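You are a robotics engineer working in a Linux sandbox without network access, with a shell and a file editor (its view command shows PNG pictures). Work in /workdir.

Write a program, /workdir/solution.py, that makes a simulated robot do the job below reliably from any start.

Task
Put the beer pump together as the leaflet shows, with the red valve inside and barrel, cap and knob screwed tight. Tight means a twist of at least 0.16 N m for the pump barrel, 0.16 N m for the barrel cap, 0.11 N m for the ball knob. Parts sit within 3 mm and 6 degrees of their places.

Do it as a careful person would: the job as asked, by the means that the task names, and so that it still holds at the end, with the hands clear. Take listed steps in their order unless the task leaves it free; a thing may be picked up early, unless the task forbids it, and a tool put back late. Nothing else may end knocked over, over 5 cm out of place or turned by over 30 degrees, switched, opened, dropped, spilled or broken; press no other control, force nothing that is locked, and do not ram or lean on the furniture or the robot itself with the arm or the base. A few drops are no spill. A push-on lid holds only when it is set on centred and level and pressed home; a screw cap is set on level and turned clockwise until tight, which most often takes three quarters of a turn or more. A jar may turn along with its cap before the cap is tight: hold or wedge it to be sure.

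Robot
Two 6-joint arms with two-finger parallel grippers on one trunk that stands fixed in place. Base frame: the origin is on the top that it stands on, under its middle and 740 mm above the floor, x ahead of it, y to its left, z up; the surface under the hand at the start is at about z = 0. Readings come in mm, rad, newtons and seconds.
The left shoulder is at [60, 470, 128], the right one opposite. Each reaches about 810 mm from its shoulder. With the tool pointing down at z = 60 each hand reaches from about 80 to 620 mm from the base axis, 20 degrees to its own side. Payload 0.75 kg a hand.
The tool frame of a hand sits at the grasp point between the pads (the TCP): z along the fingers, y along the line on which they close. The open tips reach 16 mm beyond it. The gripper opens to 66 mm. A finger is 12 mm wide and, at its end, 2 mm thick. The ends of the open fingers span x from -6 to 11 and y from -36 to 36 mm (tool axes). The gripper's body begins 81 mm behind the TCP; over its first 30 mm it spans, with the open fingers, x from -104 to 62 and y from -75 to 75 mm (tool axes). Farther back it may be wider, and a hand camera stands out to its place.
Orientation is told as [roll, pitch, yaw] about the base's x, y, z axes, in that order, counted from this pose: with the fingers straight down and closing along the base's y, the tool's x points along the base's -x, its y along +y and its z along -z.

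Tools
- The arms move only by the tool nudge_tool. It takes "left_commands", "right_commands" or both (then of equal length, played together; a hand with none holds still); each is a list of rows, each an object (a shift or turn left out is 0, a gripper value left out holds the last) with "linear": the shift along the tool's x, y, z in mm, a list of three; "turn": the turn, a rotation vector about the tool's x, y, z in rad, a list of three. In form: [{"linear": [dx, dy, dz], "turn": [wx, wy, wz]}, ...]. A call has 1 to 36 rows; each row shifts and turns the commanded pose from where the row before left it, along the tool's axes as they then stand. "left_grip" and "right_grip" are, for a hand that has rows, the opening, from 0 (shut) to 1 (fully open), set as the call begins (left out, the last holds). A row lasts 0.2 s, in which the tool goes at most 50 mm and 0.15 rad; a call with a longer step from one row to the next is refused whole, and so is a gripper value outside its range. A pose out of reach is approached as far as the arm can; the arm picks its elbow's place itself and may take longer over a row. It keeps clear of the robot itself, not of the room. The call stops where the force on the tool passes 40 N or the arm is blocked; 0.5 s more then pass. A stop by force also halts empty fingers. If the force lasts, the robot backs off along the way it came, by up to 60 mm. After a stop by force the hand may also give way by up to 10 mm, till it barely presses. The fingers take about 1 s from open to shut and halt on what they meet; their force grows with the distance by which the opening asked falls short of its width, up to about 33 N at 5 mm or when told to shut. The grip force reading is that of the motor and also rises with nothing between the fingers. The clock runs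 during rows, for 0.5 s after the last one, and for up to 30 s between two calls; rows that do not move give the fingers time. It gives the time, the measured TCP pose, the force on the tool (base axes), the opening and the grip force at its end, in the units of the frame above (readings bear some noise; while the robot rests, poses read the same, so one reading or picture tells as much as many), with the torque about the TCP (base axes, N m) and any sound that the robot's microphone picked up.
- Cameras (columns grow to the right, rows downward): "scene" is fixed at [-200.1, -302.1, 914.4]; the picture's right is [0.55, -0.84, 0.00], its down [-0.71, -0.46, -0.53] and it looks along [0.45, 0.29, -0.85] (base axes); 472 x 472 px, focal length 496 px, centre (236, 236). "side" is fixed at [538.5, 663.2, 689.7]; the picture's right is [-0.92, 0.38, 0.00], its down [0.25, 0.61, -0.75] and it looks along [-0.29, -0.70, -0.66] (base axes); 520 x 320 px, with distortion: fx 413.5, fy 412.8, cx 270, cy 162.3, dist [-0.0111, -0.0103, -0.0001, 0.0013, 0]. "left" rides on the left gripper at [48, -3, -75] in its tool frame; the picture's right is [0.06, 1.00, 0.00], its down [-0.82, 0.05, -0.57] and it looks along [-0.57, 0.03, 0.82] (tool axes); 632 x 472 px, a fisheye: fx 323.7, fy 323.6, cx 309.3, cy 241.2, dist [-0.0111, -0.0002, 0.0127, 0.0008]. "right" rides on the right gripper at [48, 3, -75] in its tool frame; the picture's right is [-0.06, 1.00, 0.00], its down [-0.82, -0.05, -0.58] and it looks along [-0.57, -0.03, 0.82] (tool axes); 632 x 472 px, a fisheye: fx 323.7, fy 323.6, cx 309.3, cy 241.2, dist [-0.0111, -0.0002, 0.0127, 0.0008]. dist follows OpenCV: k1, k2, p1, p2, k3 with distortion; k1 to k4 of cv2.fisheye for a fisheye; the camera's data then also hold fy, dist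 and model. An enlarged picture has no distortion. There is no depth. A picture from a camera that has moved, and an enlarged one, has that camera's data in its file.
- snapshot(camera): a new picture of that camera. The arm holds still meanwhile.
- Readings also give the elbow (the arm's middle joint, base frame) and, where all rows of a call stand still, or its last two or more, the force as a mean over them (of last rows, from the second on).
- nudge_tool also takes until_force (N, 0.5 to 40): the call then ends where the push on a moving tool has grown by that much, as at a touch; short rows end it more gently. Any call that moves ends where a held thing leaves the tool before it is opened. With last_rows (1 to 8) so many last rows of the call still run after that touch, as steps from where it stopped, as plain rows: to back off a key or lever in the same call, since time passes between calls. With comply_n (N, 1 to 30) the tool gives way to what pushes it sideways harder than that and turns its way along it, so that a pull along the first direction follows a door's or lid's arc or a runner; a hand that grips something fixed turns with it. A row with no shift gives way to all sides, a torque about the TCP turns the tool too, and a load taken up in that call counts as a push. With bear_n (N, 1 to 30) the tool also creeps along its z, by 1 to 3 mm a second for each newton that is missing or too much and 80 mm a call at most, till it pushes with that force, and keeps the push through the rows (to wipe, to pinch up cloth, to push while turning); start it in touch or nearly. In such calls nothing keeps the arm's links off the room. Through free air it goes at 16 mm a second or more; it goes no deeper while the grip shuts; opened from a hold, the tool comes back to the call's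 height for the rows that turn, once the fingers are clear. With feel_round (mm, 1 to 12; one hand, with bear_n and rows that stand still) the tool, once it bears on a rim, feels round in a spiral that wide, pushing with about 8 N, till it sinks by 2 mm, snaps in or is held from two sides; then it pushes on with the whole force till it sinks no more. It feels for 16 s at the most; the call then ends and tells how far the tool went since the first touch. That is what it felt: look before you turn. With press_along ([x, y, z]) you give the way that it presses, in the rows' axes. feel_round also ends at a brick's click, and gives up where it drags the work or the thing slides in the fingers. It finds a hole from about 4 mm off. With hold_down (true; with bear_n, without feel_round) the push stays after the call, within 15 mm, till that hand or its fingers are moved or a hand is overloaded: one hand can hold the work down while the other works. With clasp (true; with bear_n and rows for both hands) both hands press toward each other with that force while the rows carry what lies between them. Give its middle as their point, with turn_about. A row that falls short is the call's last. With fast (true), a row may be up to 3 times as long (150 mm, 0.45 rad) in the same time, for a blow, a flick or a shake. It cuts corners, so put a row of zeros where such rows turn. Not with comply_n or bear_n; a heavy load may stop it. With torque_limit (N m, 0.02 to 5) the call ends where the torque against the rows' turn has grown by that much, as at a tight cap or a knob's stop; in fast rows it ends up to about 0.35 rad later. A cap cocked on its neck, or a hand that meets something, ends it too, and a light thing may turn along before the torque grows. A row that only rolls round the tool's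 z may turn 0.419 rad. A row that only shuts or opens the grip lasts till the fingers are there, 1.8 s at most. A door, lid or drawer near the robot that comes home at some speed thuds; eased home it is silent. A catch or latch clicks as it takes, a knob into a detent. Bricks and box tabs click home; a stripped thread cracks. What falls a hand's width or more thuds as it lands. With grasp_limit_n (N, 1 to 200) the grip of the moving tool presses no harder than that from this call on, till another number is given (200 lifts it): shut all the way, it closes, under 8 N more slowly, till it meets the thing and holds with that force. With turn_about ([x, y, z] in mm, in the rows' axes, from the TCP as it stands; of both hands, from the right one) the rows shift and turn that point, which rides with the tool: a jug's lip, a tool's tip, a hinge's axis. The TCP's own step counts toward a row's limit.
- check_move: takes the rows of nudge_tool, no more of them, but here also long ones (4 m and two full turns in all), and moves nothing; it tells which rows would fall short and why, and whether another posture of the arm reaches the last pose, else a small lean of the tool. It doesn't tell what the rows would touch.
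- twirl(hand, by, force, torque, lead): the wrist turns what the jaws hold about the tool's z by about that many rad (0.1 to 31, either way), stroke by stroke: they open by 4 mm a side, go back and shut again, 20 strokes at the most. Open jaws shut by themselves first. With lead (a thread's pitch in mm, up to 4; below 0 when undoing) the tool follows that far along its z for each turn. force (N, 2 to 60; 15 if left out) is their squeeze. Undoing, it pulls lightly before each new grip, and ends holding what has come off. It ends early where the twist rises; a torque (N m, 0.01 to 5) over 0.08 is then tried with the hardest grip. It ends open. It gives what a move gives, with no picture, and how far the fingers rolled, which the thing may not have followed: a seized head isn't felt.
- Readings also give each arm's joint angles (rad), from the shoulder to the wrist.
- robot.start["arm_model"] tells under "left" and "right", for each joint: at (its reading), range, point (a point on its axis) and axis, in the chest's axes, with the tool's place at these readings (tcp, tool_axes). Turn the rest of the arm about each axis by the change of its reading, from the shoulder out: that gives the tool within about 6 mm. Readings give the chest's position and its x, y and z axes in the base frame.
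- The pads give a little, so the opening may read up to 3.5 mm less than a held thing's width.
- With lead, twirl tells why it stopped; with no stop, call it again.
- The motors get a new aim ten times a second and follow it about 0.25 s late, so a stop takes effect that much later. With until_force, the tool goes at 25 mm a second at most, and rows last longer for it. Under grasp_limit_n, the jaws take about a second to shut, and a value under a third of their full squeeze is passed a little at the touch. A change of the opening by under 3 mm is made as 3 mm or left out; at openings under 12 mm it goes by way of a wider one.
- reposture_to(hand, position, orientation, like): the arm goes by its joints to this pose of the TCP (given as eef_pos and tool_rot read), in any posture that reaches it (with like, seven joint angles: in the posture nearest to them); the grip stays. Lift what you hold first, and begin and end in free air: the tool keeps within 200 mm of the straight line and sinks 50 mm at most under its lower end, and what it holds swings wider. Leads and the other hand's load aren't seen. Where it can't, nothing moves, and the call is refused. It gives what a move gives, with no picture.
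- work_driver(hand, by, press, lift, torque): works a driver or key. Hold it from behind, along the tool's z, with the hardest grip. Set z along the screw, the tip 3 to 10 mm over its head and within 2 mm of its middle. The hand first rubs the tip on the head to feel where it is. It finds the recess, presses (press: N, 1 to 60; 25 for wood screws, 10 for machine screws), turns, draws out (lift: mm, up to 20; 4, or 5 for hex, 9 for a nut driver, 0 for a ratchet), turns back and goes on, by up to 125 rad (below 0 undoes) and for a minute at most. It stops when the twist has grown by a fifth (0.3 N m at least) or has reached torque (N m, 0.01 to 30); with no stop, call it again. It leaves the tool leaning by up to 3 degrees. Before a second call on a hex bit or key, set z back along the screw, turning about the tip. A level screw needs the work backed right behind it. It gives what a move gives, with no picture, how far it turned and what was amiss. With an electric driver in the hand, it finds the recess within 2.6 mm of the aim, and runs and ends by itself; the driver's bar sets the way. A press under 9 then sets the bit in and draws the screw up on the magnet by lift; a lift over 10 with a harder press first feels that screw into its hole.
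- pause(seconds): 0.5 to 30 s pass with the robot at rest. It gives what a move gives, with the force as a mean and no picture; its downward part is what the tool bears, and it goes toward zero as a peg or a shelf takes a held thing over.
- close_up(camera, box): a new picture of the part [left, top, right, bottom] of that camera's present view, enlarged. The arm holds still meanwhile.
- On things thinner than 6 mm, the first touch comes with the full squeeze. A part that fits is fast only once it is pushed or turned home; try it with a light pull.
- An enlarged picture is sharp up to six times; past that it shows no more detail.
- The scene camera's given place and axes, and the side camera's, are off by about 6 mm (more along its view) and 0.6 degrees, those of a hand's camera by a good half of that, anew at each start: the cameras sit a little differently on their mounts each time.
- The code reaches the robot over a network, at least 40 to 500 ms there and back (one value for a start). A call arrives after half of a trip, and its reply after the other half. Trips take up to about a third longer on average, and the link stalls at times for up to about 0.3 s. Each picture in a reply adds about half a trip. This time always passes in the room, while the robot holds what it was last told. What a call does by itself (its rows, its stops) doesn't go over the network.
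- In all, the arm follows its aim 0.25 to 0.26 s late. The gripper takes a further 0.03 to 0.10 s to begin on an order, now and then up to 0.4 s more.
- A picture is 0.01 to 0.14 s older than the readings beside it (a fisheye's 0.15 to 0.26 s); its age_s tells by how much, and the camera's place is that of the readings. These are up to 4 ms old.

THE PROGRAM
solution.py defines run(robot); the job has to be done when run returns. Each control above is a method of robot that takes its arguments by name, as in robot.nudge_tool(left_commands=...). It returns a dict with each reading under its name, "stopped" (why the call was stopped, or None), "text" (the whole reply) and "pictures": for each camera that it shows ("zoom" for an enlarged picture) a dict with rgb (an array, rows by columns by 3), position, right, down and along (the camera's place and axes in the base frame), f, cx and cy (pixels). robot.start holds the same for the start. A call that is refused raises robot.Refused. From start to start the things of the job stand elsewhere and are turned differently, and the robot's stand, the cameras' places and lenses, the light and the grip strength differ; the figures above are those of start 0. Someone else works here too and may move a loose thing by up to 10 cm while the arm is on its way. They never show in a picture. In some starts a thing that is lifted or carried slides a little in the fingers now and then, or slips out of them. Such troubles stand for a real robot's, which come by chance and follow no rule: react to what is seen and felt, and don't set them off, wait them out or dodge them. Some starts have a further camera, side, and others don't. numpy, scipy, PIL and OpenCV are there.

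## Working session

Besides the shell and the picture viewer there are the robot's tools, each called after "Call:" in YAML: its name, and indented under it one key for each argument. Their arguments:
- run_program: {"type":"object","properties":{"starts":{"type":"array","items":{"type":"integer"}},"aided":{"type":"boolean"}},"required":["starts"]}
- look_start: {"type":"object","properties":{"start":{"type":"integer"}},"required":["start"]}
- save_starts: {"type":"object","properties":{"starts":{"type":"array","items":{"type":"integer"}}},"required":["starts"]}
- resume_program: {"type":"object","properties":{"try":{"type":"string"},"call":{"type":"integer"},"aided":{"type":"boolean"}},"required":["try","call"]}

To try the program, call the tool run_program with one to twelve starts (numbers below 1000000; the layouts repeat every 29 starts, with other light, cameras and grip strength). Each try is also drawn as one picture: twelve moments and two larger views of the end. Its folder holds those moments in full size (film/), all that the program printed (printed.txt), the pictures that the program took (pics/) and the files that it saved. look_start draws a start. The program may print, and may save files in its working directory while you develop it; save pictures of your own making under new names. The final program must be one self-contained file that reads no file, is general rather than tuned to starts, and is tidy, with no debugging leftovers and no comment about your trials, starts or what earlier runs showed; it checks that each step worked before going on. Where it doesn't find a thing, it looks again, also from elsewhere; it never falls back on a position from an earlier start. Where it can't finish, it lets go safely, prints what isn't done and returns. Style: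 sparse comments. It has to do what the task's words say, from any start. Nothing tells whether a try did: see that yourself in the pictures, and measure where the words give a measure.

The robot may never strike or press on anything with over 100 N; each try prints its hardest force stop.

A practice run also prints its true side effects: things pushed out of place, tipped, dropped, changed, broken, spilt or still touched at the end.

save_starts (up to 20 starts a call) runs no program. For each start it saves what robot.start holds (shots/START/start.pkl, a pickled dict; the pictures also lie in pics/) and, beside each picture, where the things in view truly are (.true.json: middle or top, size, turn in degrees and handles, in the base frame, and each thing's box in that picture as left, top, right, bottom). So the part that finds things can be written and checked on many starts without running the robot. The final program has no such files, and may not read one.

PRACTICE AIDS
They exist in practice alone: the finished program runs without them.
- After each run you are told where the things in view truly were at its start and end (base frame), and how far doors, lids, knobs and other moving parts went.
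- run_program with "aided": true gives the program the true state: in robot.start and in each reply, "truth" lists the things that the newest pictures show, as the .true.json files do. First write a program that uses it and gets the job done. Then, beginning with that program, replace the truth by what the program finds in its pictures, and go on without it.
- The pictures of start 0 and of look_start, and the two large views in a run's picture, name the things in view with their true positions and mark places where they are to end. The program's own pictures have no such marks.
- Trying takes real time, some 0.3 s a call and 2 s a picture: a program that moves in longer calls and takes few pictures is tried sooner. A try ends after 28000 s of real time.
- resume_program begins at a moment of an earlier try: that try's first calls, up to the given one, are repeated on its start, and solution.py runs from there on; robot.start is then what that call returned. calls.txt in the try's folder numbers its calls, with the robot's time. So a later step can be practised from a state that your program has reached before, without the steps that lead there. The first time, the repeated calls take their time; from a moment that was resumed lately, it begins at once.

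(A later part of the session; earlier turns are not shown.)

```bash
cd /workdir; cat src/a_kin.py src/b_fit.py
```

```text
"""Assembles the beer pump: valve, barrel, plunger, cap and knob, in the leaflet's order."""
import copy
from collections import namedtuple
from functools import cached_property

import cv2
import numpy as np
from scipy.optimize import least_squares
from scipy.spatial import ConvexHull
from scipy.spatial.distance import cdist
from scipy.spatial.transform import Rotation


class Trouble(Exception):
    """A step didn't work out; the caller may look again and retry."""


# ---------------------------------------------------------------- geometry

UP = np.array([0.0, 0.0, 1.0])
DOWNWARD = np.diag([-1.0, 1.0, -1.0])
ALL_ROUND = np.arange(24) * np.pi / 12


def vec(*a):
    return np.array(a, float)


def norm(v):
    return float(np.linalg.norm(v))


def unit(v):
    v = np.asarray(v, float)
    return v / (np.linalg.norm(v, axis=-1, keepdims=True) + 1e-12)


def rot(v):
    return cv2.Rodrigues(np.asarray(v, float))[0]


def rotvec(R):
    return Rotation.from_matrix(R).as_rotvec()


def heading(a):
    return vec(np.cos(a), np.sin(a), 0.0)


def bearing(v):
    return float(np.arctan2(v[1], v[0]))


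def wrap(a):
    return (a + np.pi) % (2 * np.pi) - np.pi


def angle(a, b):
    return float(np.arccos(np.clip(unit(a) @ unit(b), -1, 1)))


def swing(a, b):
    """The smallest rotation that takes direction a to direction b."""
    a, b = unit(a), unit(b)
    c = np.cross(a, b)
    if norm(c) < 1e-9 and a @ b < 0:
        return rot(np.pi * unit(np.cross(a, vec(1, 0, 0) if abs(a[2]) > 0.5 else UP)))
    return rot(unit(c) * np.arctan2(norm(c), a @ b))


class Pose:
    def __init__(self, p=(0, 0, 0), R=None):
        self.p = np.array(p, float)
        self.R = np.eye(3) if R is None else np.array(R, float)

    def __matmul__(self, o):
        return Pose(self.p + self.R @ o.p, self.R @ o.R)

    def __call__(self, x):
        return np.asarray(x, float) @ self.R.T + self.p

    def inv(self):
        return Pose(-self.R.T @ self.p, self.R.T)

    def moved(self, d):
        return Pose(self.p + d, self.R)

    def at(self, height):
        return self.p + height * self.R[:, 2]

    @property
    def z(self):
        return self.R[:, 2]


def nudged(pose, d):
    return Pose(pose.p + d[:3], rot(d[3:]) @ pose.R)


def offset(pose, base):
    return np.r_[pose.p - base.p, rotvec(pose.R @ base.R.T)]


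def spun(pose, turns):
    return [Pose(pose.p, pose.R @ rot(UP * a)) for a in turns]


def segment_distance(X, a, b):
    t = np.clip((X - a) @ (b - a) / ((b - a) @ (b - a)), 0, 1)
    return np.linalg.norm(X - a - t[..., None] * (b - a), axis=-1)


def tool_axes(yaw, lean=0.0):
    """Fingers down, the camera looking toward yaw; lean tips the fingers toward yaw as well."""
    return rot(UP * yaw) @ rot([0, -lean, 0]) @ DOWNWARD


# ---------------------------------------------------------------- an arm's joints

SIDE = {"left": 1.0, "right": -1.0}
UPPER, FORE, HAND, CRANK = 305.85, 300.0, 199.7, 0.1958
Q_LOW = vec(-3.05, -1.81, 0.04, -3.05, 0.25, -3.05)
Q_HIGH = vec(3.05, 1.22, 3.10, 3.05, 2.19, 3.05)


def shoulder(hand):
    return vec(60.0, 470.0 * SIDE[hand], 128.0)


def about(axis, a):
    R = np.zeros(np.shape(a) + (3, 3))
    i, j = (axis + 1) % 3, (axis + 2) % 3
    R[..., axis, axis] = 1
    R[..., i, i] = R[..., j, j] = np.cos(a)
    R[..., j, i] = np.sin(a)
    R[..., i, j] = -np.sin(a)
    return R


def chain(hand, q):
    """For one posture or many: the tool's place and axes, the elbow, the wrist and the joints' axes."""
    s = -SIDE[hand]
    R0 = about(2, s * q[..., 0])
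    elbow = shoulder(hand) + UPPER * (R0 @ about(1, q[..., 1] + CRANK))[..., 2]
    R1 = R0 @ about(1, q[..., 1] + q[..., 2]) @ about(2, s * q[..., 3])
    wrist = elbow + FORE * R1[..., 2]
    R = R1 @ about(1, q[..., 4]) @ about(2, s * q[..., 5])
    axes = np.stack([s * R0[..., 2], R0[..., 1], R0[..., 1], s * R1[..., 2], R1[..., 1], s * R[..., 2]], -2)
    return wrist + HAND * R[..., 2], R, elbow, wrist, axes


def forward(hand, q):
    return Pose(*chain(hand, np.asarray(q, float))[:2])


def gravity(hand, q, load=0.0):
    """Roughly the torque about each joint (N m) of the arm's weight and of a load on the TCP (N)."""
    p, R, elbow, wrist, axes = chain(hand, q)
    masses = ((1.0, elbow, 2), (0.9, wrist, 3), (0.7, p + R @ vec(-15, 0, -100), 6), (load / 9.81, p, 6))
    origins = np.stack([p * 0 + shoulder(hand)] * 2 + [elbow] + [wrist] * 3, -2)
    return sum(-9.81e-3 * m * np.cross(axes, x[..., None, :] - origins)[..., 2] * (np.arange(6) < n)
               for m, x, n in masses)


def inverse(hand, p, R, flipped=False):
    """The elbow-up posture for one pose or many; NaN where the arm is too short."""
    s, f = -SIDE[hand], -1 if flipped else 1
    x, y, z = np.moveaxis(p - HAND * R[..., 2] - shoulder(hand), -1, 0)
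    d = np.sqrt(x * x + y * y + z * z)
    d = np.where((d > 100) & (d < UPPER + FORE - 0.2), d, np.nan)
    head, dip = np.arctan2(y, x), np.arctan2(np.hypot(x, y), z)
    a = dip - np.arccos((UPPER ** 2 + d * d - FORE ** 2) / (2 * UPPER * d))
    b = dip + np.arccos((FORE ** 2 + d * d - UPPER ** 2) / (2 * FORE * d))
    M = about(1, -b) @ about(2, -head) @ R
    return np.stack([s * head, a - CRANK, b - a + CRANK, s * np.arctan2(f * M[..., 1, 2], f * M[..., 0, 2]),
                     f * np.arccos(np.clip(M[..., 2, 2], -1, 1)), s * np.arctan2(f * M[..., 2, 1], -f * M[..., 2, 0])], -1)


def leeway(q):
    """How far a posture is from the joints' limits and from a stretched elbow (rad)."""
    return np.nan_to_num(np.minimum(np.minimum(q - Q_LOW, Q_HIGH - q).min(-1), (q[..., 2] - 0.33) / 2), nan=-1.0)


# ---------------------------------------------------------------- pictures

class View:
    """A picture with its lens; `at` is the camera's pose in the frame that things are fitted in."""

    def __init__(self, pic, at=None):
        self.rgb = pic["rgb"]
        self.h, self.w = self.rgb.shape[:2]
        self.f = float(pic["f"])
        self.scale = vec(self.f, pic.get("fy", self.f))
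        self.centre = vec(pic["cx"], pic["cy"]) - 0.5
        self.model, self.dist = pic.get("model"), pic.get("dist")
        self.told = Pose(pic["position"], rot(rotvec(np.c_[pic["right"], pic["down"], pic["along"]])))
        self.at = at or self.told
        # For every fourth pixel, how far off the nearest thing is that stands in the way.
        self.front = np.full((self.h // 4 + 2, self.w // 4 + 2), np.inf)

    def project(self, X):
        x = (np.asarray(X, float) - self.at.p) @ self.at.R
        if self.model != "fisheye":
            return x[..., :2] / np.maximum(x[..., 2:], 1.0) * self.scale + self.centre
        r = np.hypot(x[..., 0], x[..., 1]) + 1e-9
        t = np.minimum(np.arctan2(r, x[..., 2]), 1.6)
        return x[..., :2] * (t * self.bulge(t) / r)[..., None] * self.scale + self.centre

    def bulge(self, t):
        s, k = t * t, self.dist
        return 1 + s * (k[0] + s * (k[1] + s * (k[2] + s * k[3])))

    def ray(self, px):
        u = (np.asarray(px, float) - self.centre) / self.scale
        if self.model != "fisheye":
            return unit(np.concatenate([u, np.ones_like(u[..., :1])], -1)) @ self.at.R.T
        d = t = np.linalg.norm(u, axis=-1, keepdims=True) + 1e-9
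        for _ in range(5):
            t = d / self.bulge(t)
        return np.concatenate([u * np.sin(t) / d, np.cos(t)], -1) @ self.at.R.T

    def on_level(self, px, z):
        d = self.ray(px)
        return self.at.p + d * (z - self.at.p[2]) / np.minimum(d[..., 2:], -1e-3)

    def behind(self, balls=(), hulls=()):
        """The same view with these balls and convex things standing in it."""
        rays = self.ray(4.0 * np.moveaxis(np.indices(self.front.shape)[::-1], 0, -1))
        front = np.where(rays @ self.at.z > 0.5, self.front, 0.0)
        for ball in balls:
            to = ball[:3] - self.at.p
            along = rays @ to
            gap = ball[3] ** 2 - to @ to + along ** 2
            hit = (gap > 0) & (along > 0)
            front[hit] = np.minimum(front[hit], along[hit] - np.sqrt(gap[hit]))
        for corners in hulls:
            front = np.minimum(front, entry(ConvexHull(corners).equations, self.at.p, rays))
        out = copy.copy(self)
        out.front = front
        return out

    def shows(self, px, distance=1e4):
        ok = (px[..., 0] >= 3) & (px[..., 0] < self.w - 4) & (px[..., 1] >= 3) & (px[..., 1] < self.h - 4)
        i = np.where(ok[..., None], np.round(px / 4), 0).astype(int)
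        return ok & (self.front[i[..., 1], i[..., 0]] > distance)

    def sees(self, X):
        return self.shows(self.project(X), np.linalg.norm(X - self.at.p, axis=-1))

    @cached_property
    def smooth(self):
        return cv2.GaussianBlur(self.rgb.astype(np.float32), (0, 0), 0.9)

    @cached_property
    def tones(self):
        """Per pixel: darkness, redness against greenness, and paleness."""
        r, g, b = np.moveaxis(self.smooth, 2, 0)
        grey = (r + g + b) / 3
        return np.dstack([-grey, (r - g) * 1.5, (b - 0.6 * r) * 1.8]) / (float(np.percentile(grey, 80)) + 10)


def entry(faces, eye, rays):
    """How far along each ray a convex solid begins; infinite where the ray misses it."""
    slope = rays @ faces[:, :3].T + 1e-12
    t = -(eye @ faces[:, :3].T + faces[:, 3]) / slope
    enter, leave = np.where(slope < 0, t, -np.inf).max(-1), np.where(slope > 0, t, np.inf).min(-1)
    return np.where((enter < leave) & (leave > 0), enter, np.inf)


def sample(img, px):
    px = np.asarray(px, np.float32)
    flat = px.reshape(-1, 2)
    flat = np.concatenate([flat, np.zeros((500 - len(flat) % 500, 2), np.float32)]).reshape(-1, 500, 2)
    out = cv2.remap(img, flat, None, cv2.INTER_LINEAR, borderMode=cv2.BORDER_REPLICATE)
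    return out.reshape((-1,) + img.shape[2:])[:px.size // 2].reshape(px.shape[:-1] + img.shape[2:])


# ---------------------------------------------------------------- shapes and their edges

AIR, PLAIN, WHITE, RED, GREEN, BLACK, SHADE = range(7)


class Shape:
    """A solid made of turned pieces, rods, balls and rounded bars; its edge points lie `grain` apart."""

    def __init__(self, grain=2.5):
        self.solids, self.rings, self.rods, self.balls = [], [], [], []
        self.grain, self.floor = grain, -1.0

    def turned(self, stuff, outline, bore=0.0, rings=None, sides=True):
        o = np.array(outline, float)
        zs = o[:, 1] + 1e-4 * np.arange(len(o))

        def inside(X, e):
            r, z = np.hypot(X[..., 0], X[..., 1]), X[..., 2]
            reach = np.minimum(np.interp(z - e, zs, o[:, 0]), np.interp(z + e, zs, o[:, 0]))
            return (z > zs[0] + e) & (z < zs[-1] - e) & (r < reach - e) & (r > (bore + e if bore else -1))
        wide = o[:, 0].max()
        self.solids.append((stuff, inside, vec(-wide, -wide, zs[0]), vec(wide, wide, zs[-1])))
        self.rings += [(r, z * UP, False) for r, z in (o if rings is None else o[list(rings)])]
        if sides:
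            self.rods += [(a[1] * UP, b[1] * UP, a[0], b[0]) for a, b in zip(o, o[1:]) if b[1] - a[1] > 2.5]
        return self

    def crease(self, *rings):
        self.rings += [(r, z * UP, True) for r, z in rings]
        return self

    def rod(self, stuff, a, b, ra, rb, edges=True):
        a, b = vec(*a), vec(*b)

        def inside(X, e):
            t = np.clip((X - a) @ (b - a) / ((b - a) @ (b - a)), 0, 1)
            return np.linalg.norm(X - a - t[..., None] * (b - a), axis=-1) < ra + (rb - ra) * t - e
        self.solids.append((stuff, inside, np.minimum(a - ra, b - rb), np.maximum(a + ra, b + rb)))
        if edges:
            self.rods.append((a, b, ra, rb))
        return self

    def ball(self, stuff, c, r):
        c = vec(*c)
        self.solids.append((stuff, lambda X, e: np.linalg.norm(X - c, axis=-1) < r - e, c - r, c + r))
        self.balls.append((c, r))
        return self

    def bar(self, stuff, c, half, r):
        c, core = vec(*c), vec(*half) - r
        self.solids.append((stuff, lambda X, e: np.linalg.norm(np.maximum(np.abs(X - c) - core, 0), axis=-1) < r - e,
                            c - half, c + half))
        for k in range(3):
            for s in ((1, 1), (1, -1), (-1, 1), (-1, -1)):
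                self.rods.append((c + core * np.insert(s, k, -1), c + core * np.insert(s, k, 1), r, r))
        return self

    def joined(self, other, d):
        out = Shape(self.grain)
        out.solids = self.solids + [(stuff, lambda X, e, inside=inside: inside(X - d, e), low + d, high + d)
                                    for stuff, inside, low, high in other.solids]
        out.rings = self.rings + [(r, c + d, crease) for r, c, crease in other.rings]
        out.rods = self.rods + [(a + d, b + d, ra, rb) for a, b, ra, rb in other.rods]
        out.balls = self.balls + [(c + d, r) for c, r in other.balls]
        return out

    def above(self, floor):
        out = copy.copy(self)
        out.floor = floor
        return out

    def circle(self, r, c, F=np.eye(3)):
        a = np.linspace(0, 2 * np.pi, max(int(6.3 * r / self.grain), 12), endpoint=False)
        return c + np.c_[r * np.cos(a), r * np.sin(a), 0 * a] @ F.T, np.c_[-np.sin(a), np.cos(a), 0 * a] @ F.T

    def outline(self, eye):
        """Candidate edge points as seen from eye: places, tangents and whether each is a crease."""
        pieces = [(*self.circle(r, c), crease) for r, c, crease in self.rings]
        for a, b, ra, rb in self.rods:
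            u, n = unit(b - a), max(int(norm(b - a) / self.grain), 2)
            along = (eye - a) @ u
            out = eye - a - along * u
            c = (ra + (rb - ra) * along / norm(b - a)) / (norm(out) + 1e-6)
            for s in (1, -1) if abs(c) < 1 else ():
                w = c * unit(out) + s * np.sqrt(1 - c * c) * np.cross(u, unit(out))
                run = b - a + (rb - ra) * w
                pieces.append((a + ra * w + (np.arange(n)[:, None] + 0.5) / n * run, np.tile(unit(run), (n, 1)), False))
        for c, r in self.balls:
            k = min(r / norm(eye - c), 1.0)
            pieces.append((*self.circle(r * np.sqrt(1 - k * k), c + r * k * unit(eye - c), swing(UP, eye - c)), False))
        X, T, C = zip(*pieces)
        return np.concatenate(X), np.concatenate(T), np.repeat(C, [len(x) for x in X])

    def first_hit(self, X, toward, steps, e):
        stuff = np.zeros((len(X), len(steps)), np.uint8)
        slope = 1 / np.where(np.abs(toward) < 1e-9, 1e-9, toward)
        for s, inside, low, high in self.solids:
            a, b = (low - X) * slope, (high - X) * slope
            near, far = np.minimum(a, b).max(1), np.maximum(a, b).min(1)
            rows = np.nonzero(near < far)[0]
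            i, k = np.nonzero((steps > near[rows, None]) & (steps < far[rows, None]))
            hit = inside(X[rows[i]] + steps[k, None] * toward[rows[i]], e)
            stuff[rows[i[hit]], k[hit]] = s
        return stuff[np.arange(len(X)), np.argmax(stuff > 0, 1)]

    def edges(self, eye):
        """The visible edges: place, sideways direction, and the stuff on either side."""
        X, T, C = self.outline(eye)
        toward = unit(eye - X)
        far = np.r_[np.arange(240, 24, -4.0), np.arange(24, 4, -1.0), np.arange(4, -0.1, -0.5)]
        free = self.first_hit(X, toward, far, 0.2) == AIR
        i = np.nonzero(free & (np.abs((T * toward).sum(1)) < 0.97) & (X[:, 2] > self.floor))[0]
        N = unit(np.cross(T[i], toward[i]))
        plus, minus = (self.first_hit(X[i] + s * 0.6 * N, toward[i], np.r_[far, -far[-2::-1]], 0.0) for s in (1, -1))
        use = (plus != minus) | C[i]
        return X[i][use], N[use], plus[use], minus[use]


def contrast(plus, minus):
    """For each edge, the mix of tones that rises across it; all zero where the way isn't known."""
    out = np.zeros((len(plus), 3))
    top, s = np.maximum(plus, minus), np.where(plus > minus, 1.0, -1.0)
    for stuff, channel, sign in ((SHADE, 0, 1), (BLACK, 0, 1), (GREEN, 1, -1), (RED, 1, 1), (WHITE, 2, 1)):
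        m = (top == stuff) & (plus != minus)
        out[m, channel] = sign * s[m]
    return out


class Sight:
    """The edges of one shape in one view."""

    def __init__(self, view, shape, pose):
        self.view = view
        self.X, self.N, plus, minus = shape.edges(pose.inv()(view.at.p))
        self.mix = contrast(plus, minus)
        self.known = self.mix.any(1)
        self.worth = np.where(self.known, 1.0, 0.4)
        # A black edge doesn't show against the black robot, even if that is behind it.
        self.distance = np.where(np.maximum(plus, minus) == BLACK, 1e4, np.linalg.norm(pose(self.X) - view.at.p, axis=1))
        self.place(pose)

    def place(self, pose):
        self.px = self.view.project(pose(self.X))
        d = self.view.project(pose(self.X + 0.1 * self.N)) - self.px
        self.n = unit(d)
        self.seen = self.view.shows(self.px, self.distance)
        self.per_mm = 10 * float(np.median(np.linalg.norm(d[self.seen], axis=1))) if self.seen.any() else 1.0

    def strength(self, px, gap=1.0):
        """How well each edge shows if it lies at px (edges, places, 2)."""
        n = self.n[:, None] * gap
        d = sample(self.view.tones, px + n) - sample(self.view.tones, px - n)
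        s = np.where(self.known[:, None], (d * self.mix[:, None]).sum(2), 0.7 * np.linalg.norm(d, axis=2))
        return np.where(self.view.shows(px, self.distance[:, None]), s, 0)

    def best_shift(self, reach):
        """The shift in the picture, up to reach mm, that lays the edges best, and how well it does."""
        best, reach = np.zeros(2), reach * self.per_mm
        step = max(reach / 12, 1.0)
        while True:
            g = np.arange(-round(reach / step), round(reach / step) + 1) * step
            S = best + np.stack(np.meshgrid(g, g), -1).reshape(-1, 2)
            score = self.worth @ np.clip(self.strength(self.px[:, None] + S, step), -0.1, 0.3)
            best = S[np.argmax(score)]
            if step <= 1.5:
                return best, score.max()
            reach, step = 1.5 * step, max(step / 3, 1.0)

    def search(self, reach):
        """Each edge's offset along its normal, and the weight that it earns."""
        step = 0.5 if reach < 8 else 1.0
        t = np.arange(-np.ceil(reach) - 1, np.ceil(reach) + 1.1, step)
        s = self.strength(self.px[:, None] + t[None, :, None] * self.n[:, None])
        peak = (s[:, 1:-1] >= s[:, :-2]) & (s[:, 1:-1] > s[:, 2:])
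        k = np.argmax(np.where(peak, s[:, 1:-1], -1) * np.exp(-0.7 * (t[1:-1] / reach) ** 2), 1) + 1
        i = np.arange(len(k))
        a, b, c = s[i, k - 1], s[i, k], s[i, k + 1]
        off = t[k] + step * np.clip(0.5 * (a - c) / np.minimum(a - 2 * b + c, -1e-6), -0.5, 0.5)
        return off, np.clip((b - 0.025) / 0.06, 0, 1) * peak[i, k - 1] * self.seen


# info: about the pose's shift and turn; shown: the part of the edges that is in sight;
# share: the part of those that was found; score: their length, less some of those not found.
Fit = namedtuple("Fit", "pose info shown share score")


def fit(view, shape, pose, loose, shift=0.0, reach=3.0):
    """Lays the shape's edges on the picture's. loose: how far the pose may be off (shift, turn)."""
    hold, prior = np.diag(1 / np.square(loose)), pose
    for it, part in enumerate((None, 1, 1, 0.7, 0.5, 0.35, 0.25, 0.15, 0.1, 0.1)):
        if it in (0, 2, 6):
            s = Sight(view, shape, pose)
        s.place(pose)
        if s.seen.sum() < 8:
            return Fit(prior, np.zeros((6, 6)), 0.0, 0.0, 0.0)
        if part is None:
            off, w, r = s.n @ s.best_shift(shift)[0], s.seen * 1.0, 6.0
        else:
            r = max(reach * part * s.per_mm, 2.0)
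            off, w = s.search(r)
        J = np.stack([((view.project(nudged(pose, e * np.eye(6)[k])(s.X)) - s.px) * s.n).sum(1) / e
                      for k, e in enumerate((0.05, 0.05, 0.05, 5e-4, 5e-4, 5e-4))], 1)
        d, pull = np.zeros(6), -hold @ offset(pose, prior)
        for _ in range(5):
            k = w * s.worth / (1 + ((off - J @ d) / (0.35 * r)) ** 2) / (1.2 + 0.25 * r + 0.12 * s.per_mm) ** 2
            info = J.T @ (J * k[:, None])
            d = np.linalg.solve(info + hold, pull + J.T @ (k * off))
        pose = nudged(pose, d)
    total = s.worth @ s.seen
    good = s.worth @ ((w > 0.25) & (np.abs(off - J @ d) < 1.0 + 0.2 * s.per_mm))
    return Fit(pose, info, total / s.worth.sum(), good / total, (good - 0.5 * (total - good)) * shape.grain)
```

```bash
cd /workdir; cat src/c_shapes.py src/d_arm.py
```

```text
# ---------------------------------------------------------------- the things, z along the pump's axis

def body_shape():
    s = Shape(3.0)
    s.turned(PLAIN, [(29, 12), (21.5, 21), (21.5, 63), (24, 63), (24, 72)], rings=[], sides=False).crease((24, 71.8))
    s.turned(PLAIN, [(15, 72), (15, 83), (14.2, 84)], bore=7, rings=[], sides=False).crease((14.2, 84), (7.3, 83.6))
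    s.turned(BLACK, [(34, 0), (34, 9), (29, 12)])
    for k in (1, -1):
        s.bar(BLACK, (0, k * 44, 34), (7.9, 24, 10), 5.1)
    for a, b in (((-20, 0, 54), (-55, 0, 54)), ((-55, 0, 54), (-63, 0, 46)), ((-63, 0, 46), (-63, 0, 33))):
        s.rod(PLAIN, a, b, 5, 5, edges=False)
    return s.rod(BLACK, (-47.1, 0, 60), (-50.6, 0, 77), 3.1, 5.2).ball(BLACK, (-50.6, 0, 77), 5.2)


def valve_shape():
    s = Shape(1.2).turned(RED, [(5.9, 0), (6.7, 0.8), (6.7, 13)], rings=[0, 1])
    return s.turned(RED, [(10.5, 13), (10.5, 22), (9.6, 23)]).crease((3.5, 23))


def barrel_shape():
    s = Shape().turned(PLAIN, [(22.1, 0.7), (22.1, 18.6)], bore=15.5)
    s.turned(PLAIN, [(18.5, 18.6), (18.5, 43.5)], rings=[]).turned(GREEN, [(18.9, 43.5), (18.9, 95.3)])
    s.turned(PLAIN, [(18.5, 95.3), (18.5, 118), (18.2, 118), (18.2, 129.6)], bore=16.6, rings=[3])
    return s.turned(SHADE, [(16.7, 96), (16.7, 129.4)], bore=15.9, rings=[1], sides=False)


def plunger_shape():
    s = Shape(2.0).turned(WHITE, [(13.5, 0), (15.4, 2), (15.4, 5.3)]).turned(BLACK, [(15.4, 5.3), (15.4, 8.1)], rings=[])
    s.turned(WHITE, [(15.4, 8.1), (15.4, 12.9)])
    return s.turned(PLAIN, [(4, 12.9), (4, 175), (3, 176)], rings=[1]).crease((3, 176))


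def cap_shape():
    s = Shape(2.0).turned(BLACK, [(24.1, 0), (24.1, 12.5)], bore=18.5, rings=[0]).crease((18.5, 0))
    s.turned(BLACK, [(24.1, 12.5), (23.8, 16.6), (22.7, 18)], rings=[1, 2])
    return s.turned(BLACK, [(8.5, 18), (8.5, 22.8)], rings=[1]).crease((8.5, 22.8), (4.5, 22.8))


def knob_shape():
    return Shape(1.6).turned(BLACK, [(11.4, 0), (11.8, 16)], rings=[0]).ball(BLACK, (0, 0, 27.2), 17.7)


def block_shape():
    s = Shape(4.0).bar(PLAIN, (0, 0, 9), (75, 28, 9), 0.5)
    for x, r in ((-37, 7), (45, 13)):
        s = s.joined(Shape().turned(SHADE, [(r, 10), (r, 18.1)], rings=[1], sides=False), vec(x, 0, 0))
    return s


# A patch of colour by which a thing is first noticed: where on it and within what reach, its least and greatest
# area, and the gaps that it may have.
Mark = namedtuple("Mark", "stuff place reach least most gap", defaults=(4,))
# Where a part goes: the height of its lower end; from there, the rises at which it enters and at which it first
# rests; how high it is hidden; its thread's pitch, the twist that ends the screwing, and the push meanwhile.
Seat = namedtuple("Seat", "height entry start hidden pitch twist push", defaults=(0, 0, 0))


class Part:
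    """A thing on the table, covered by balls. Its frame's origin is at its lower end.

    rests: the ways it can lie, as (tilt of its axis, height of its origin).
    holds: where to grip it, as (height on its axis, width, how far beyond the TCP); the first is for fitting it.
    """

    def __init__(self, name, shape, length, balls, mark, rests, holds=(), seat=None):
        self.name, self.shape, self.length, self.balls = name, shape, length, np.array(balls, float)
        self.mark, self.rests, self.holds, self.seat = mark, rests, holds, seat
        self.radius = float((np.hypot(*self.balls[:, :2].T) + self.balls[:, 3]).max())
        self.pose = self.last_seen = None

    def placed(self, pose=None):
        return np.c_[(pose or self.pose)(self.balls[:, :3]), self.balls[:, 3]]

    def middle(self, pose=None):
        return (pose or self.pose).at(self.length / 2)

    def resting(self, rest, spot, yaw):
        """Its pose when it lies in that way with its middle over the spot."""
        R = about(2, yaw) @ about(1, rest[0])
        return Pose(np.r_[spot[:2] - R[:2, 2] * self.length / 2, rest[1]], R)

    def rest_of(self, pose):
        return min(self.rests, key=lambda rest: abs(rest[0] - angle(pose.z, UP)))

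    def laid(self, pose):
        """The nearest pose in which it rests on the table."""
        return self.resting(self.rest_of(pose), self.middle(pose), bearing(pose.z if lying(pose) else pose.R[:, 0]))

    def lose(self, where=None):
        self.last_seen = where if where is not None or self.pose is None else self.middle()
        self.pose = None

    def take_on(self, part):
        d = part.seat.height * UP
        self.shape = self.shape.joined(part.shape, d)
        self.balls = np.r_[self.balls, part.placed(Pose(d))]
        self.length = max(self.length, part.seat.height + part.length)
        if self.length > 150:
            self.holds = [(150, 38, 2)]


def lying(pose):
    return abs(pose.z[2]) < 0.8


def column(low, high, radius, count):
    return [(0, 0, z, radius) for z in np.linspace(low, high, count)]


def make_parts():
    wings = [(0, s * y, 34, 13) for y in (31, 45, 58) for s in (1, -1)]
    tap = [(-36, 0, 54, 9), (-58, 0, 48, 13), (-63, 0, 36, 8), (-50, 0, 73, 11), (27, 0, 52, 8)]
    rim = [(*(13 * heading(a)[:2]), 10, 14) for a in ALL_ROUND[::3]]
    return [
        Part("pump body", body_shape(), 84, [(0, 0, 4, 36), (0, 0, 36, 26), (0, 0, 64, 27)] + wings + tap,
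             Mark(BLACK, (0, 0, 28), 30, 900, 9000, 30), [(0, 0)], [(67, 48, 3)]),
        Part("drying block", block_shape(), 18, [(x, y, 5, 18) for x in np.linspace(-62, 62, 8) for y in (-15, 15)],
             Mark(SHADE, (-37, 0, 18), 6, 40, 400), [(0, 0)]),
        Part("check valve", valve_shape(), 23, [(0, 0, 6, 9), (0, 0, 16, 12.5)],
             Mark(RED, (0, 0, 14), 6, 150, 900), [(0, 0), (np.pi / 2, 10.5), (1.28, 6.4), (np.pi, 23)],
             [(18, 21, 11), (16, 21, 14)], Seat(71.2, 13, 0, 13)),
        Part("pump barrel", barrel_shape(), 130, [(0, 0, 12, 25)] + column(34, 117, 22, 6),
             Mark(GREEN, (0, 0, 69), 12, 300, 3200), [(0, 0), (1.6, 22.6), (np.pi, 130)],
             [(108, 37, 0), (75, 38, 2), (55, 38, 2)], Seat(72, 23, 6.5, 0, 2.2, 0.2, 7)),
        Part("pump plunger", plunger_shape(), 176, [(0, 0, 7, 17)] + column(24, 172, 7, 15),
             Mark(WHITE, (0, 0, 10), 10, 120, 1500, 10), [(0, 0), (1.64, 16.2)],
             [(131, 8, 2), (100, 8, 10), (60, 8, 8)], Seat(94, 108, 0, 112)),
        Part("barrel cap", cap_shape(), 23, [(0, 0, 12, 13)] + rim,
             Mark(BLACK, (0, 0, 12), 10, 600, 3400), [(0, 0), (np.pi / 2, 24), (np.pi, 23)],
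             [(9, 48, 9), (9, 48, 4)], Seat(190, 80, 6, 0, 2.0, 0.2, 7)),
        Part("ball knob", knob_shape(), 45, [(0, 0, 27.2, 18), (0, 0, 8, 14)],
             Mark(BLACK, (0, 0, 25), 10, 500, 2200), [(0, 0), (1.36, 11.6)],
             [(27.2, 35, 2), (27.2, 35, 5)], Seat(259, 11, 8, 0, 1.25, 0.125, 12))]

# ---------------------------------------------------------------- the arms

MOUNT = {"left": Pose([48, -3, -74.5], rot([-0.4905, -0.4612, 1.4597])),
         "right": Pose([48, 3, -74.5], rot([-0.4687, -0.4979, 1.5745]))}
# What may differ between the readings and the true arm: joint zeros, give under weight, camera mount, foot.
ERROR_SPREAD = vec(0.025, 0.02, 0.02, 0.06, 0.045, 0.045, 0.001, 0.0015, 0.01, 0.01,
                   2.5, 2.5, 2.5, 0.005, 0.005, 0.005, 2.5, 2.5, 1.5, 0.002, 0.002)
# How far the joints trail their aims: by friction (rad), under the arm's weight and under a push (rad per N m).
FRICTION = vec(4.9, 8.5, 7.0, 2.0, 3.0, 5.0) * 1e-3
SAG = vec(0, 2.3, 2.4, 0, 0, 0) * 1e-3
GIVE = vec(18, 4, 4, 28, 13, 70) * 1e-3
MIDDLE = vec(1.0, 0.3, 1.4, 0.0, 1.45, 0.9)
OPENING = 66.0
TIPS = vec((-4, 0, 16), (8.5, 0, 16))
FINGER = vec((-4, -1.5, 18), (8.5, -1.5, 18), (-4, 4, 18), (8.5, 4, 18), (-13, -1.5, -8), (13, -1.5, -8),
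             (-17, -1.5, -82), (19, -1.5, -82), (-17, 42, -46), (19, 42, -46), (-17, 42, -82), (19, 42, -82))


def true_joints(hand, errors, q):
    return q + errors[:6] + np.r_[0, errors[6:10], 0] * gravity(hand, q)


def foot(hand, errors):
    R = rot(np.r_[errors[19:21], 0])
    return Pose(shoulder(hand) - R @ shoulder(hand) + errors[16:19], R)


def true_cameras(hand, errors, q):
    p, R = chain(hand, true_joints(hand, errors, q))[:2]
    F, M = foot(hand, errors), nudged(MOUNT[hand], errors[10:16])
    return F(p + R @ M.p), F.R @ R @ M.R


def hand_balls(width):
    """Balls (x, y, z, radius in the tool frame) that cover a hand; the first ten are the fingers."""
    finger = [(2, 3, 9, 6), (2, 6, -4, 9), (2, 10, -21, 13), (0, 16, -44, 19), (0, 15, -68, 20)]
    return np.array([(x, s * (width / 2 + y), z, r) for x, y, z, r in finger for s in (1, -1)]
                    + [(x, y, -100, 22) for x in (-18, 18) for y in (-56, -19, 19, 56)]
                    + [(48, 0, -80, 17), (-48, 0, -115, 26), (-82, 0, -108, 31), (0, 0, -150, 42), (0, 0, -200, 48)])


class Arm:
    def __init__(self, world, hand):
        self.world, self.hand = world, hand
        self.errors = np.zeros(len(ERROR_SPREAD))
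        self.slack = np.zeros(6)
        self.held = self.steadies = None
        self.update(world.start)
        self.resync()

    def update(self, reply):
        h = self.hand
        R = Rotation.from_euler("xyz", reply[h + "_tool_rot"]).as_matrix() @ DOWNWARD
        self.read = Pose(reply[h + "_eef_pos"], R)
        self.q = self.joints_of(self.read, np.delete(reply[h + "_joint angles"], 2))
        self.width = float(reply[h + "_grip_width"])
        self.twist = -float(reply[h + "_wrist_torque"] @ self.read.z)

    def joints_of(self, read, near):
        q = inverse(self.hand, read.p, read.R, near[4] < 0)
        return q if np.abs(q - near).max() < 0.15 else np.array(near, float)

    def resync(self):
        self.aim = forward(self.hand, self.q - SAG * gravity(self.hand, self.q))
        self.slack[:] = 0

    def pose_at(self, q):
        return foot(self.hand, self.errors) @ forward(self.hand, true_joints(self.hand, self.errors, q))

    @property
    def pose(self):
        return self.pose_at(self.q)

    @property
    def mount(self):
        return nudged(MOUNT[self.hand], self.errors[10:16])

    def postures(self, poses):
        """The joint readings at which the tool truly has each of these poses."""
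        back = foot(self.hand, self.errors).inv()
        t = inverse(self.hand, back([pose.p for pose in poses]), back.R @ np.array([pose.R for pose in poses]))
        q = 2 * t - true_joints(self.hand, self.errors, t)
        return q + t - true_joints(self.hand, self.errors, q)

    def solve(self, pose, margin=0.05):
        q = self.postures([pose])[0]
        return q if leeway(q) > margin else None

    def balls(self, Q, width=None, load=True, slim=0.0):
        """Balls that cover the arm and its load, at each of these postures; slim thins the fingertips."""
        p, R, elbow, wrist, _ = chain(self.hand, true_joints(self.hand, self.errors, np.atleast_2d(Q)))
        B = hand_balls(self.width if width is None else width)
        B[:4, 3] -= slim
        if self.held and load:
            B = np.r_[B, self.held.part.placed(self.held.pose)]
        links = [wrist + t * (elbow - wrist) for t in (0.15, 0.3, 0.47, 0.64, 0.82, 1)]
        links += [elbow + t * (shoulder(self.hand) - elbow) for t in (0.2, 0.4, 0.6)]
        X = np.concatenate([p[:, None] + B[:, :3] @ R.transpose(0, 2, 1), np.stack(links, 1)], 1)
        return foot(self.hand, self.errors)(X), np.r_[B[:, 3], 50, 44, 32, 32, 34, 44, 38, 34, 34]

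    def room(self, Q, skip=(), **how):
        """How far the arm stays from everything at each posture (mm)."""
        return np.concatenate([self.world.clearance(self, *self.balls(Q[k:k + 100], **how), skip)
                               for k in range(0, len(Q), 100)])

    # ---- moving

    def command(self, poses, grip=None, **options):
        rows, at = [], self.aim
        for pose in poses:
            d = at.inv() @ pose
            rows.append({"linear": d.p.tolist(), "turn": rotvec(d.R).tolist()})
            at = pose
        options[self.hand + "_commands"] = rows
        if grip is not None:
            options[self.hand + "_grip"] = float(np.clip(grip / OPENING, 0, 1))
        reply = self.world.call("nudge_tool", **options)
        self.aim = at
        if reply["stopped"] or norm(at.p - self.read.p) > 60:
            self.resync()
        return reply

    def aims(self, path, step, ease):
        """Rows for a path of postures, each led by as much as friction and weight hold the joints back."""
        path = np.array([self.q] + list(path))
        P, R = chain(self.hand, path)[:2]
        cost = np.maximum(np.linalg.norm(np.diff(P, axis=0), axis=1) / step, np.abs(np.diff(path, axis=0)).max(1) / 0.22)
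        turn = np.linalg.norm(Rotation.from_matrix(R[1:] @ R[:-1].transpose(0, 2, 1)).as_rotvec(), axis=1)
        length = np.r_[0, np.cumsum(np.maximum(cost, turn / min(0.115, step / 200)) + 1e-9)]
        pace = np.ones(int(np.ceil(length[-1] + (1.0 if ease and length[-1] > 0.6 else 0))))
        if ease and len(pace) > 1:
            pace[[0, -1]] = 0.5
        marks = np.cumsum(pace) / pace.sum() * length[-1]
        Q = np.stack([np.interp(marks, length, path[:, j]) for j in range(6)], 1)
        out, joint, lead = [], self.q.copy(), np.zeros(6)
        for q in Q:
            moving = np.abs(q - joint) > 0.0007
            lead = np.where(moving, np.sign(q - joint), lead)
            joint = np.where(moving, q, joint)
            out.append(q + FRICTION * lead - SAG * gravity(self.hand, q) + self.slack)
        poses, at = [], self.aim
        for q in out:
            d = offset(forward(self.hand, q), at)
            n = int(max(norm(d[:3]) / 48, norm(d[3:]) / 0.147)) + 1
            poses += [nudged(at, d * (k + 1) / n) for k in range(n)]
            at = poses[-1]
        return poses, lead

    def follow(self, path, step=36.0, grip=None, ease=True, learn=True, **options):
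        poses, lead = self.aims(path, step, ease)
        for k in range(0, len(poses), 36):
            reply = self.command(poses[k:k + 36], grip, **options)
            if reply["stopped"]:
                return reply
        miss = path[-1] - self.q
        if learn and np.abs(miss).max() > 0.06:
            self.resync()
        elif learn:
            self.slack += 0.55 * miss * np.abs(lead)
            if np.abs(self.slack).max() > 0.03:
                self.aim = forward(self.hand, self.joints_of(self.aim, self.q) - self.slack)
                self.slack[:] = 0
        return reply

    def straight(self, a, b):
        d = offset(b, a)
        n = int(max(norm(d[:3]) / 8, norm(d[3:]) / 0.04)) + 1
        path = self.postures([nudged(a, d * (k + 1) / n) for k in range(n)])
        return list(path) if leeway(path).min() > 0.005 else None

    def line(self, pose, step=25.0, **options):
        path = self.straight(self.pose, pose)
        if path is None:
            raise Trouble("the %s arm can't reach" % self.hand)
        return self.follow(path, step, **options)

    def settle(self, pose, tolerance=0.7, point=(0, 0, 0), tries=6):
        """Corrects until that point of the tool is in its place; height counts for less."""
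        for k in range(tries + 1):
            self.world.rest()
            miss = (pose(point) - self.pose(point)) * (1, 1, 0.5)
            if norm(miss) < tolerance * (1 + 0.1 * k) and norm(offset(pose, self.pose)[3:]) < 0.02:
                return True
            if k < tries:
                self.line(pose, ease=False)
        return False

    def route(self, goal, skip=(), want=22.0):
        """A clear way through joint space, or None."""
        ends = self.room([self.q, goal], skip)

        def leg(a, b):
            return a + np.linspace(0, 1, int(np.abs(b - a).max() / 0.025) + 2)[:, None] * (b - a)

        def clear(a, b):
            Q = leg(a, b)
            need = np.minimum(want, np.minimum(ends[0] - 1.5 + 35 * np.abs(Q - self.q).max(1),
                                               ends[1] - 1.5 + 35 * np.abs(Q - goal).max(1)))
            return bool(np.all(self.room(Q, skip) >= need))

        def raised(q, by):
            pose = self.pose_at(q)
            return self.solve(pose.moved(UP * by + 0.25 * by * (shoulder(self.hand) - pose.p) * (1, 1, 0) / 500))

        # An empty hand takes longer trips high, over whatever may have been moved since it was seen.
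        X, radii = self.balls([self.q, goal])
        far = norm((X[0, 0] - X[1, 0])[:2]) > 70 and not self.held
        rises = [np.maximum(top - (X[..., 2] - radii).min(1), 0) for top in (205, 130, 70) if far]
        rises += [(0, 0), (0, 60), (60, 0), (60, 60), (0, 140), (140, 0), (140, 140), (220, 0), (0, 220), (220, 220)]
        ways = ([self.q] + [raised(q, h) for q, h in zip((self.q, goal), both) if h] + [goal] for both in rises)
        way = next((w for w in ways if all(q is not None for q in w) and all(map(clear, w, w[1:]))), None)
        way = way or self.search(goal, clear)
        return way and list(np.concatenate([leg(a, b)[1:] for a, b in zip(way, way[1:])]))

    def search(self, goal, clear):
        rng = self.world.rng
        low = np.maximum(np.minimum(self.q, goal) - vec(0.7, 0.9, 0.9, 0.6, 0.7, 1.0), Q_LOW + 0.1)
        high = np.minimum(np.maximum(self.q, goal) + vec(0.7, 0.4, 0.5, 0.6, 0.7, 1.0), Q_HIGH - 0.1)
        trees = [[[self.q]], [[goal]]]
        for k in range(900):
            grow, other = trees[k % 2], trees[1 - k % 2]
            to = rng.uniform(low, high)
            branch = min(grow, key=lambda w: norm(w[-1] - to))
            to = branch[-1] + (to - branch[-1]) * min(1, rng.uniform(0.1, 0.7) / norm(to - branch[-1]))
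            if leeway(to) < 0.05 or not clear(branch[-1], to):
                continue
            grow.append(branch + [to])
            near = min(other, key=lambda w: norm(w[-1] - to))
            if clear(to, near[-1]):
                way = grow[-1] + near[::-1] if k % 2 == 0 else near + grow[-1][::-1]
                short = [way.pop(0)]
                while way:
                    j = max(i for i in range(len(way)) if i == 0 or clear(short[-1], way[i]))
                    short.append(way[j])
                    way = way[j + 1:]
                return short
        return None

    def go(self, pose, skip=(), step=36.0, grip=None):
        goal = pose if isinstance(pose, np.ndarray) else self.solve(pose)
        if goal is None:
            raise Trouble("the %s arm can't reach" % self.hand)
        for _ in range(3):
            path = self.route(goal, skip) or self.route(goal, skip, 10.0)
            if not path:
                raise Trouble("the %s arm has no clear way" % self.hand)
            reply = self.follow(path, step, None if self.held else grip)
            self.check_hold()
            if not reply["stopped"] and np.abs(goal - self.q).max() < 0.05:
                return
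        raise Trouble("the %s arm doesn't get there" % self.hand)

    def check_hold(self):
        if self.held and self.width < min(0.5 * self.held.width, self.held.width - 6.5):
            part, self.held = self.held.part, None
            part.lose(self.pose.p)
            raise Trouble("the %s slipped out of the fingers" % part.name)

    def grip(self, width):
        opening = width > self.width
        self.command([self.aim], width)
        self.world.rest()
        if opening:
            self.resync()

    def press(self, force):
        """Bears straight down with about that force on what the tool touches."""
        own = gravity(self.hand, self.q)
        aim = forward(self.hand, self.q - SAG * own + GIVE * (gravity(self.hand, self.q, force) - own))
        self.command([nudged(self.aim, offset(aim, self.aim) * k / 3) for k in (1, 2, 3)])

    def roll(self, by, rate, **options):
        """Rolls the tool, clockwise if it points down. Tells whether it was stopped."""
        rows = int(np.ceil(abs(by) / rate))
        for k in range(0, rows, 36):
            if self.command(spun(self.aim, np.arange(1, min(rows - k, 36) + 1) * by / rows), **options)["stopped"]:
                return True
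        return False

    @property
    def rolled(self):
        return -SIDE[self.hand] * self.q[5]

    # ---- looking

    @staticmethod
    def fingers(width):
        return [(FINGER + (0, width / 2, 0)) * (1, s, 1) for s in (1, -1)]

    def view_of(self, pic):
        view = View(pic)
        view.arm = self
        view.q = self.q = self.joints_of(view.told @ MOUNT[self.hand].inv(), self.q)
        view.at = self.pose @ self.mount
        return view.behind(self.world.robot_balls(self), map(self.pose, self.fingers(self.width)))

    def snapshot(self):
        self.world.rest()
        return self.view_of(self.world.call("snapshot", camera=self.hand)["pictures"][self.hand])

    def close_up(self, balls, spare):
        self.world.rest()
        lens = View(self.world.start["pictures"][self.hand], self.pose @ self.mount)
        px = lens.project(balls[:, None, :3] + (balls[:, None, 3:] + spare) * np.r_[lens.at.R.T[:2], -lens.at.R.T[:2]])
        low, high, size = px.min((0, 1)), px.max((0, 1)), vec(lens.w, lens.h)
        middle, half = np.clip((low + high) / 2, 35, size - 35), np.maximum((high - low) / 2, 35)
        box = [int(x) for x in np.r_[np.maximum(middle - half, 0), np.minimum(middle + half, size)]]
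        return self.view_of(self.world.call("close_up", camera=self.hand, box=box)["pictures"]["zoom"])


class Calibration:
    """Works out both arms' errors from their cameras' sights of the pump body standing on the table."""

    def __init__(self, arms):
        self.arms = list(arms)
        self.stands, self.sights = [], []

    def new_stand(self, pose):
        self.stands.append(vec(pose.p[0], pose.p[1], bearing(pose.R[:, 0])))

    @property
    def body(self):
        x, y, yaw = self.stands[-1]
        return Pose([x, y, 0], about(2, yaw))

    def add(self, view, found):
        spread = np.linalg.inv(4 * found.info + 1e-9 * np.eye(6)) + np.diag(np.repeat([0.2, 0.002], 3) ** 2)
        weight = np.linalg.cholesky(np.linalg.inv(spread)).T
        self.sights.append((view.arm, view.q, len(self.stands) - 1, view.at.inv() @ found.pose, weight))

    def count(self, arm):
        return sum(sight[0] is arm for sight in self.sights)

    def solve(self):
        """Updates the arms and the body's stands; tells how badly each sight disagrees."""
        n = len(ERROR_SPREAD)
        before = np.array(self.stands)

        def misses(x):
            stands = before + x[2 * n:].reshape(-1, 3) * (10, 10, 0.1)
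            out = np.zeros((len(self.sights), 6))
            for k, arm in enumerate(self.arms):
                own = [i for i, s in enumerate(self.sights) if s[0] is arm]
                if own:
                    _, q, stand, seen, weight = zip(*(self.sights[i] for i in own))
                    p, R = true_cameras(arm.hand, x[k * n:k * n + n] * ERROR_SPREAD, np.array(q))
                    at = stands[list(stand)]
                    shift = p + np.einsum("nij,nj->ni", R, [s.p for s in seen]) - at * (1, 1, 0)
                    turn = rotvec(R @ np.array([s.R for s in seen]) @ about(2, -at[:, 2]))
                    out[own] = np.einsum("nij,nj->ni", np.array(weight), np.c_[shift, turn])
            return out

        def residuals(x):
            m = misses(x)
            m = m / (1 + (m * m).sum(1, keepdims=True) / 60) ** 0.3
            # The tool's place is read nearly right in the middle of the work space.
            level = [(foot(a.hand, e) @ forward(a.hand, true_joints(a.hand, e, q))).p - forward(a.hand, q).p
                     for a, e, q in zip(self.arms, x[:2 * n].reshape(2, n) * ERROR_SPREAD, [MIDDLE] * 2)]
            return np.r_[m.ravel(), x[:2 * n], 0.1 * x[2 * n:], np.ravel(level) / 7]

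        start = np.r_[np.concatenate([a.errors / ERROR_SPREAD for a in self.arms]), np.zeros(before.size)]
        x = least_squares(residuals, start, method="lm", max_nfev=15 * len(start)).x
        for k, arm in enumerate(self.arms):
            arm.errors = x[k * n:k * n + n] * ERROR_SPREAD
        self.stands = list(before + x[2 * n:].reshape(-1, 3) * (10, 10, 0.1))
        return np.linalg.norm(misses(x), axis=1)
```

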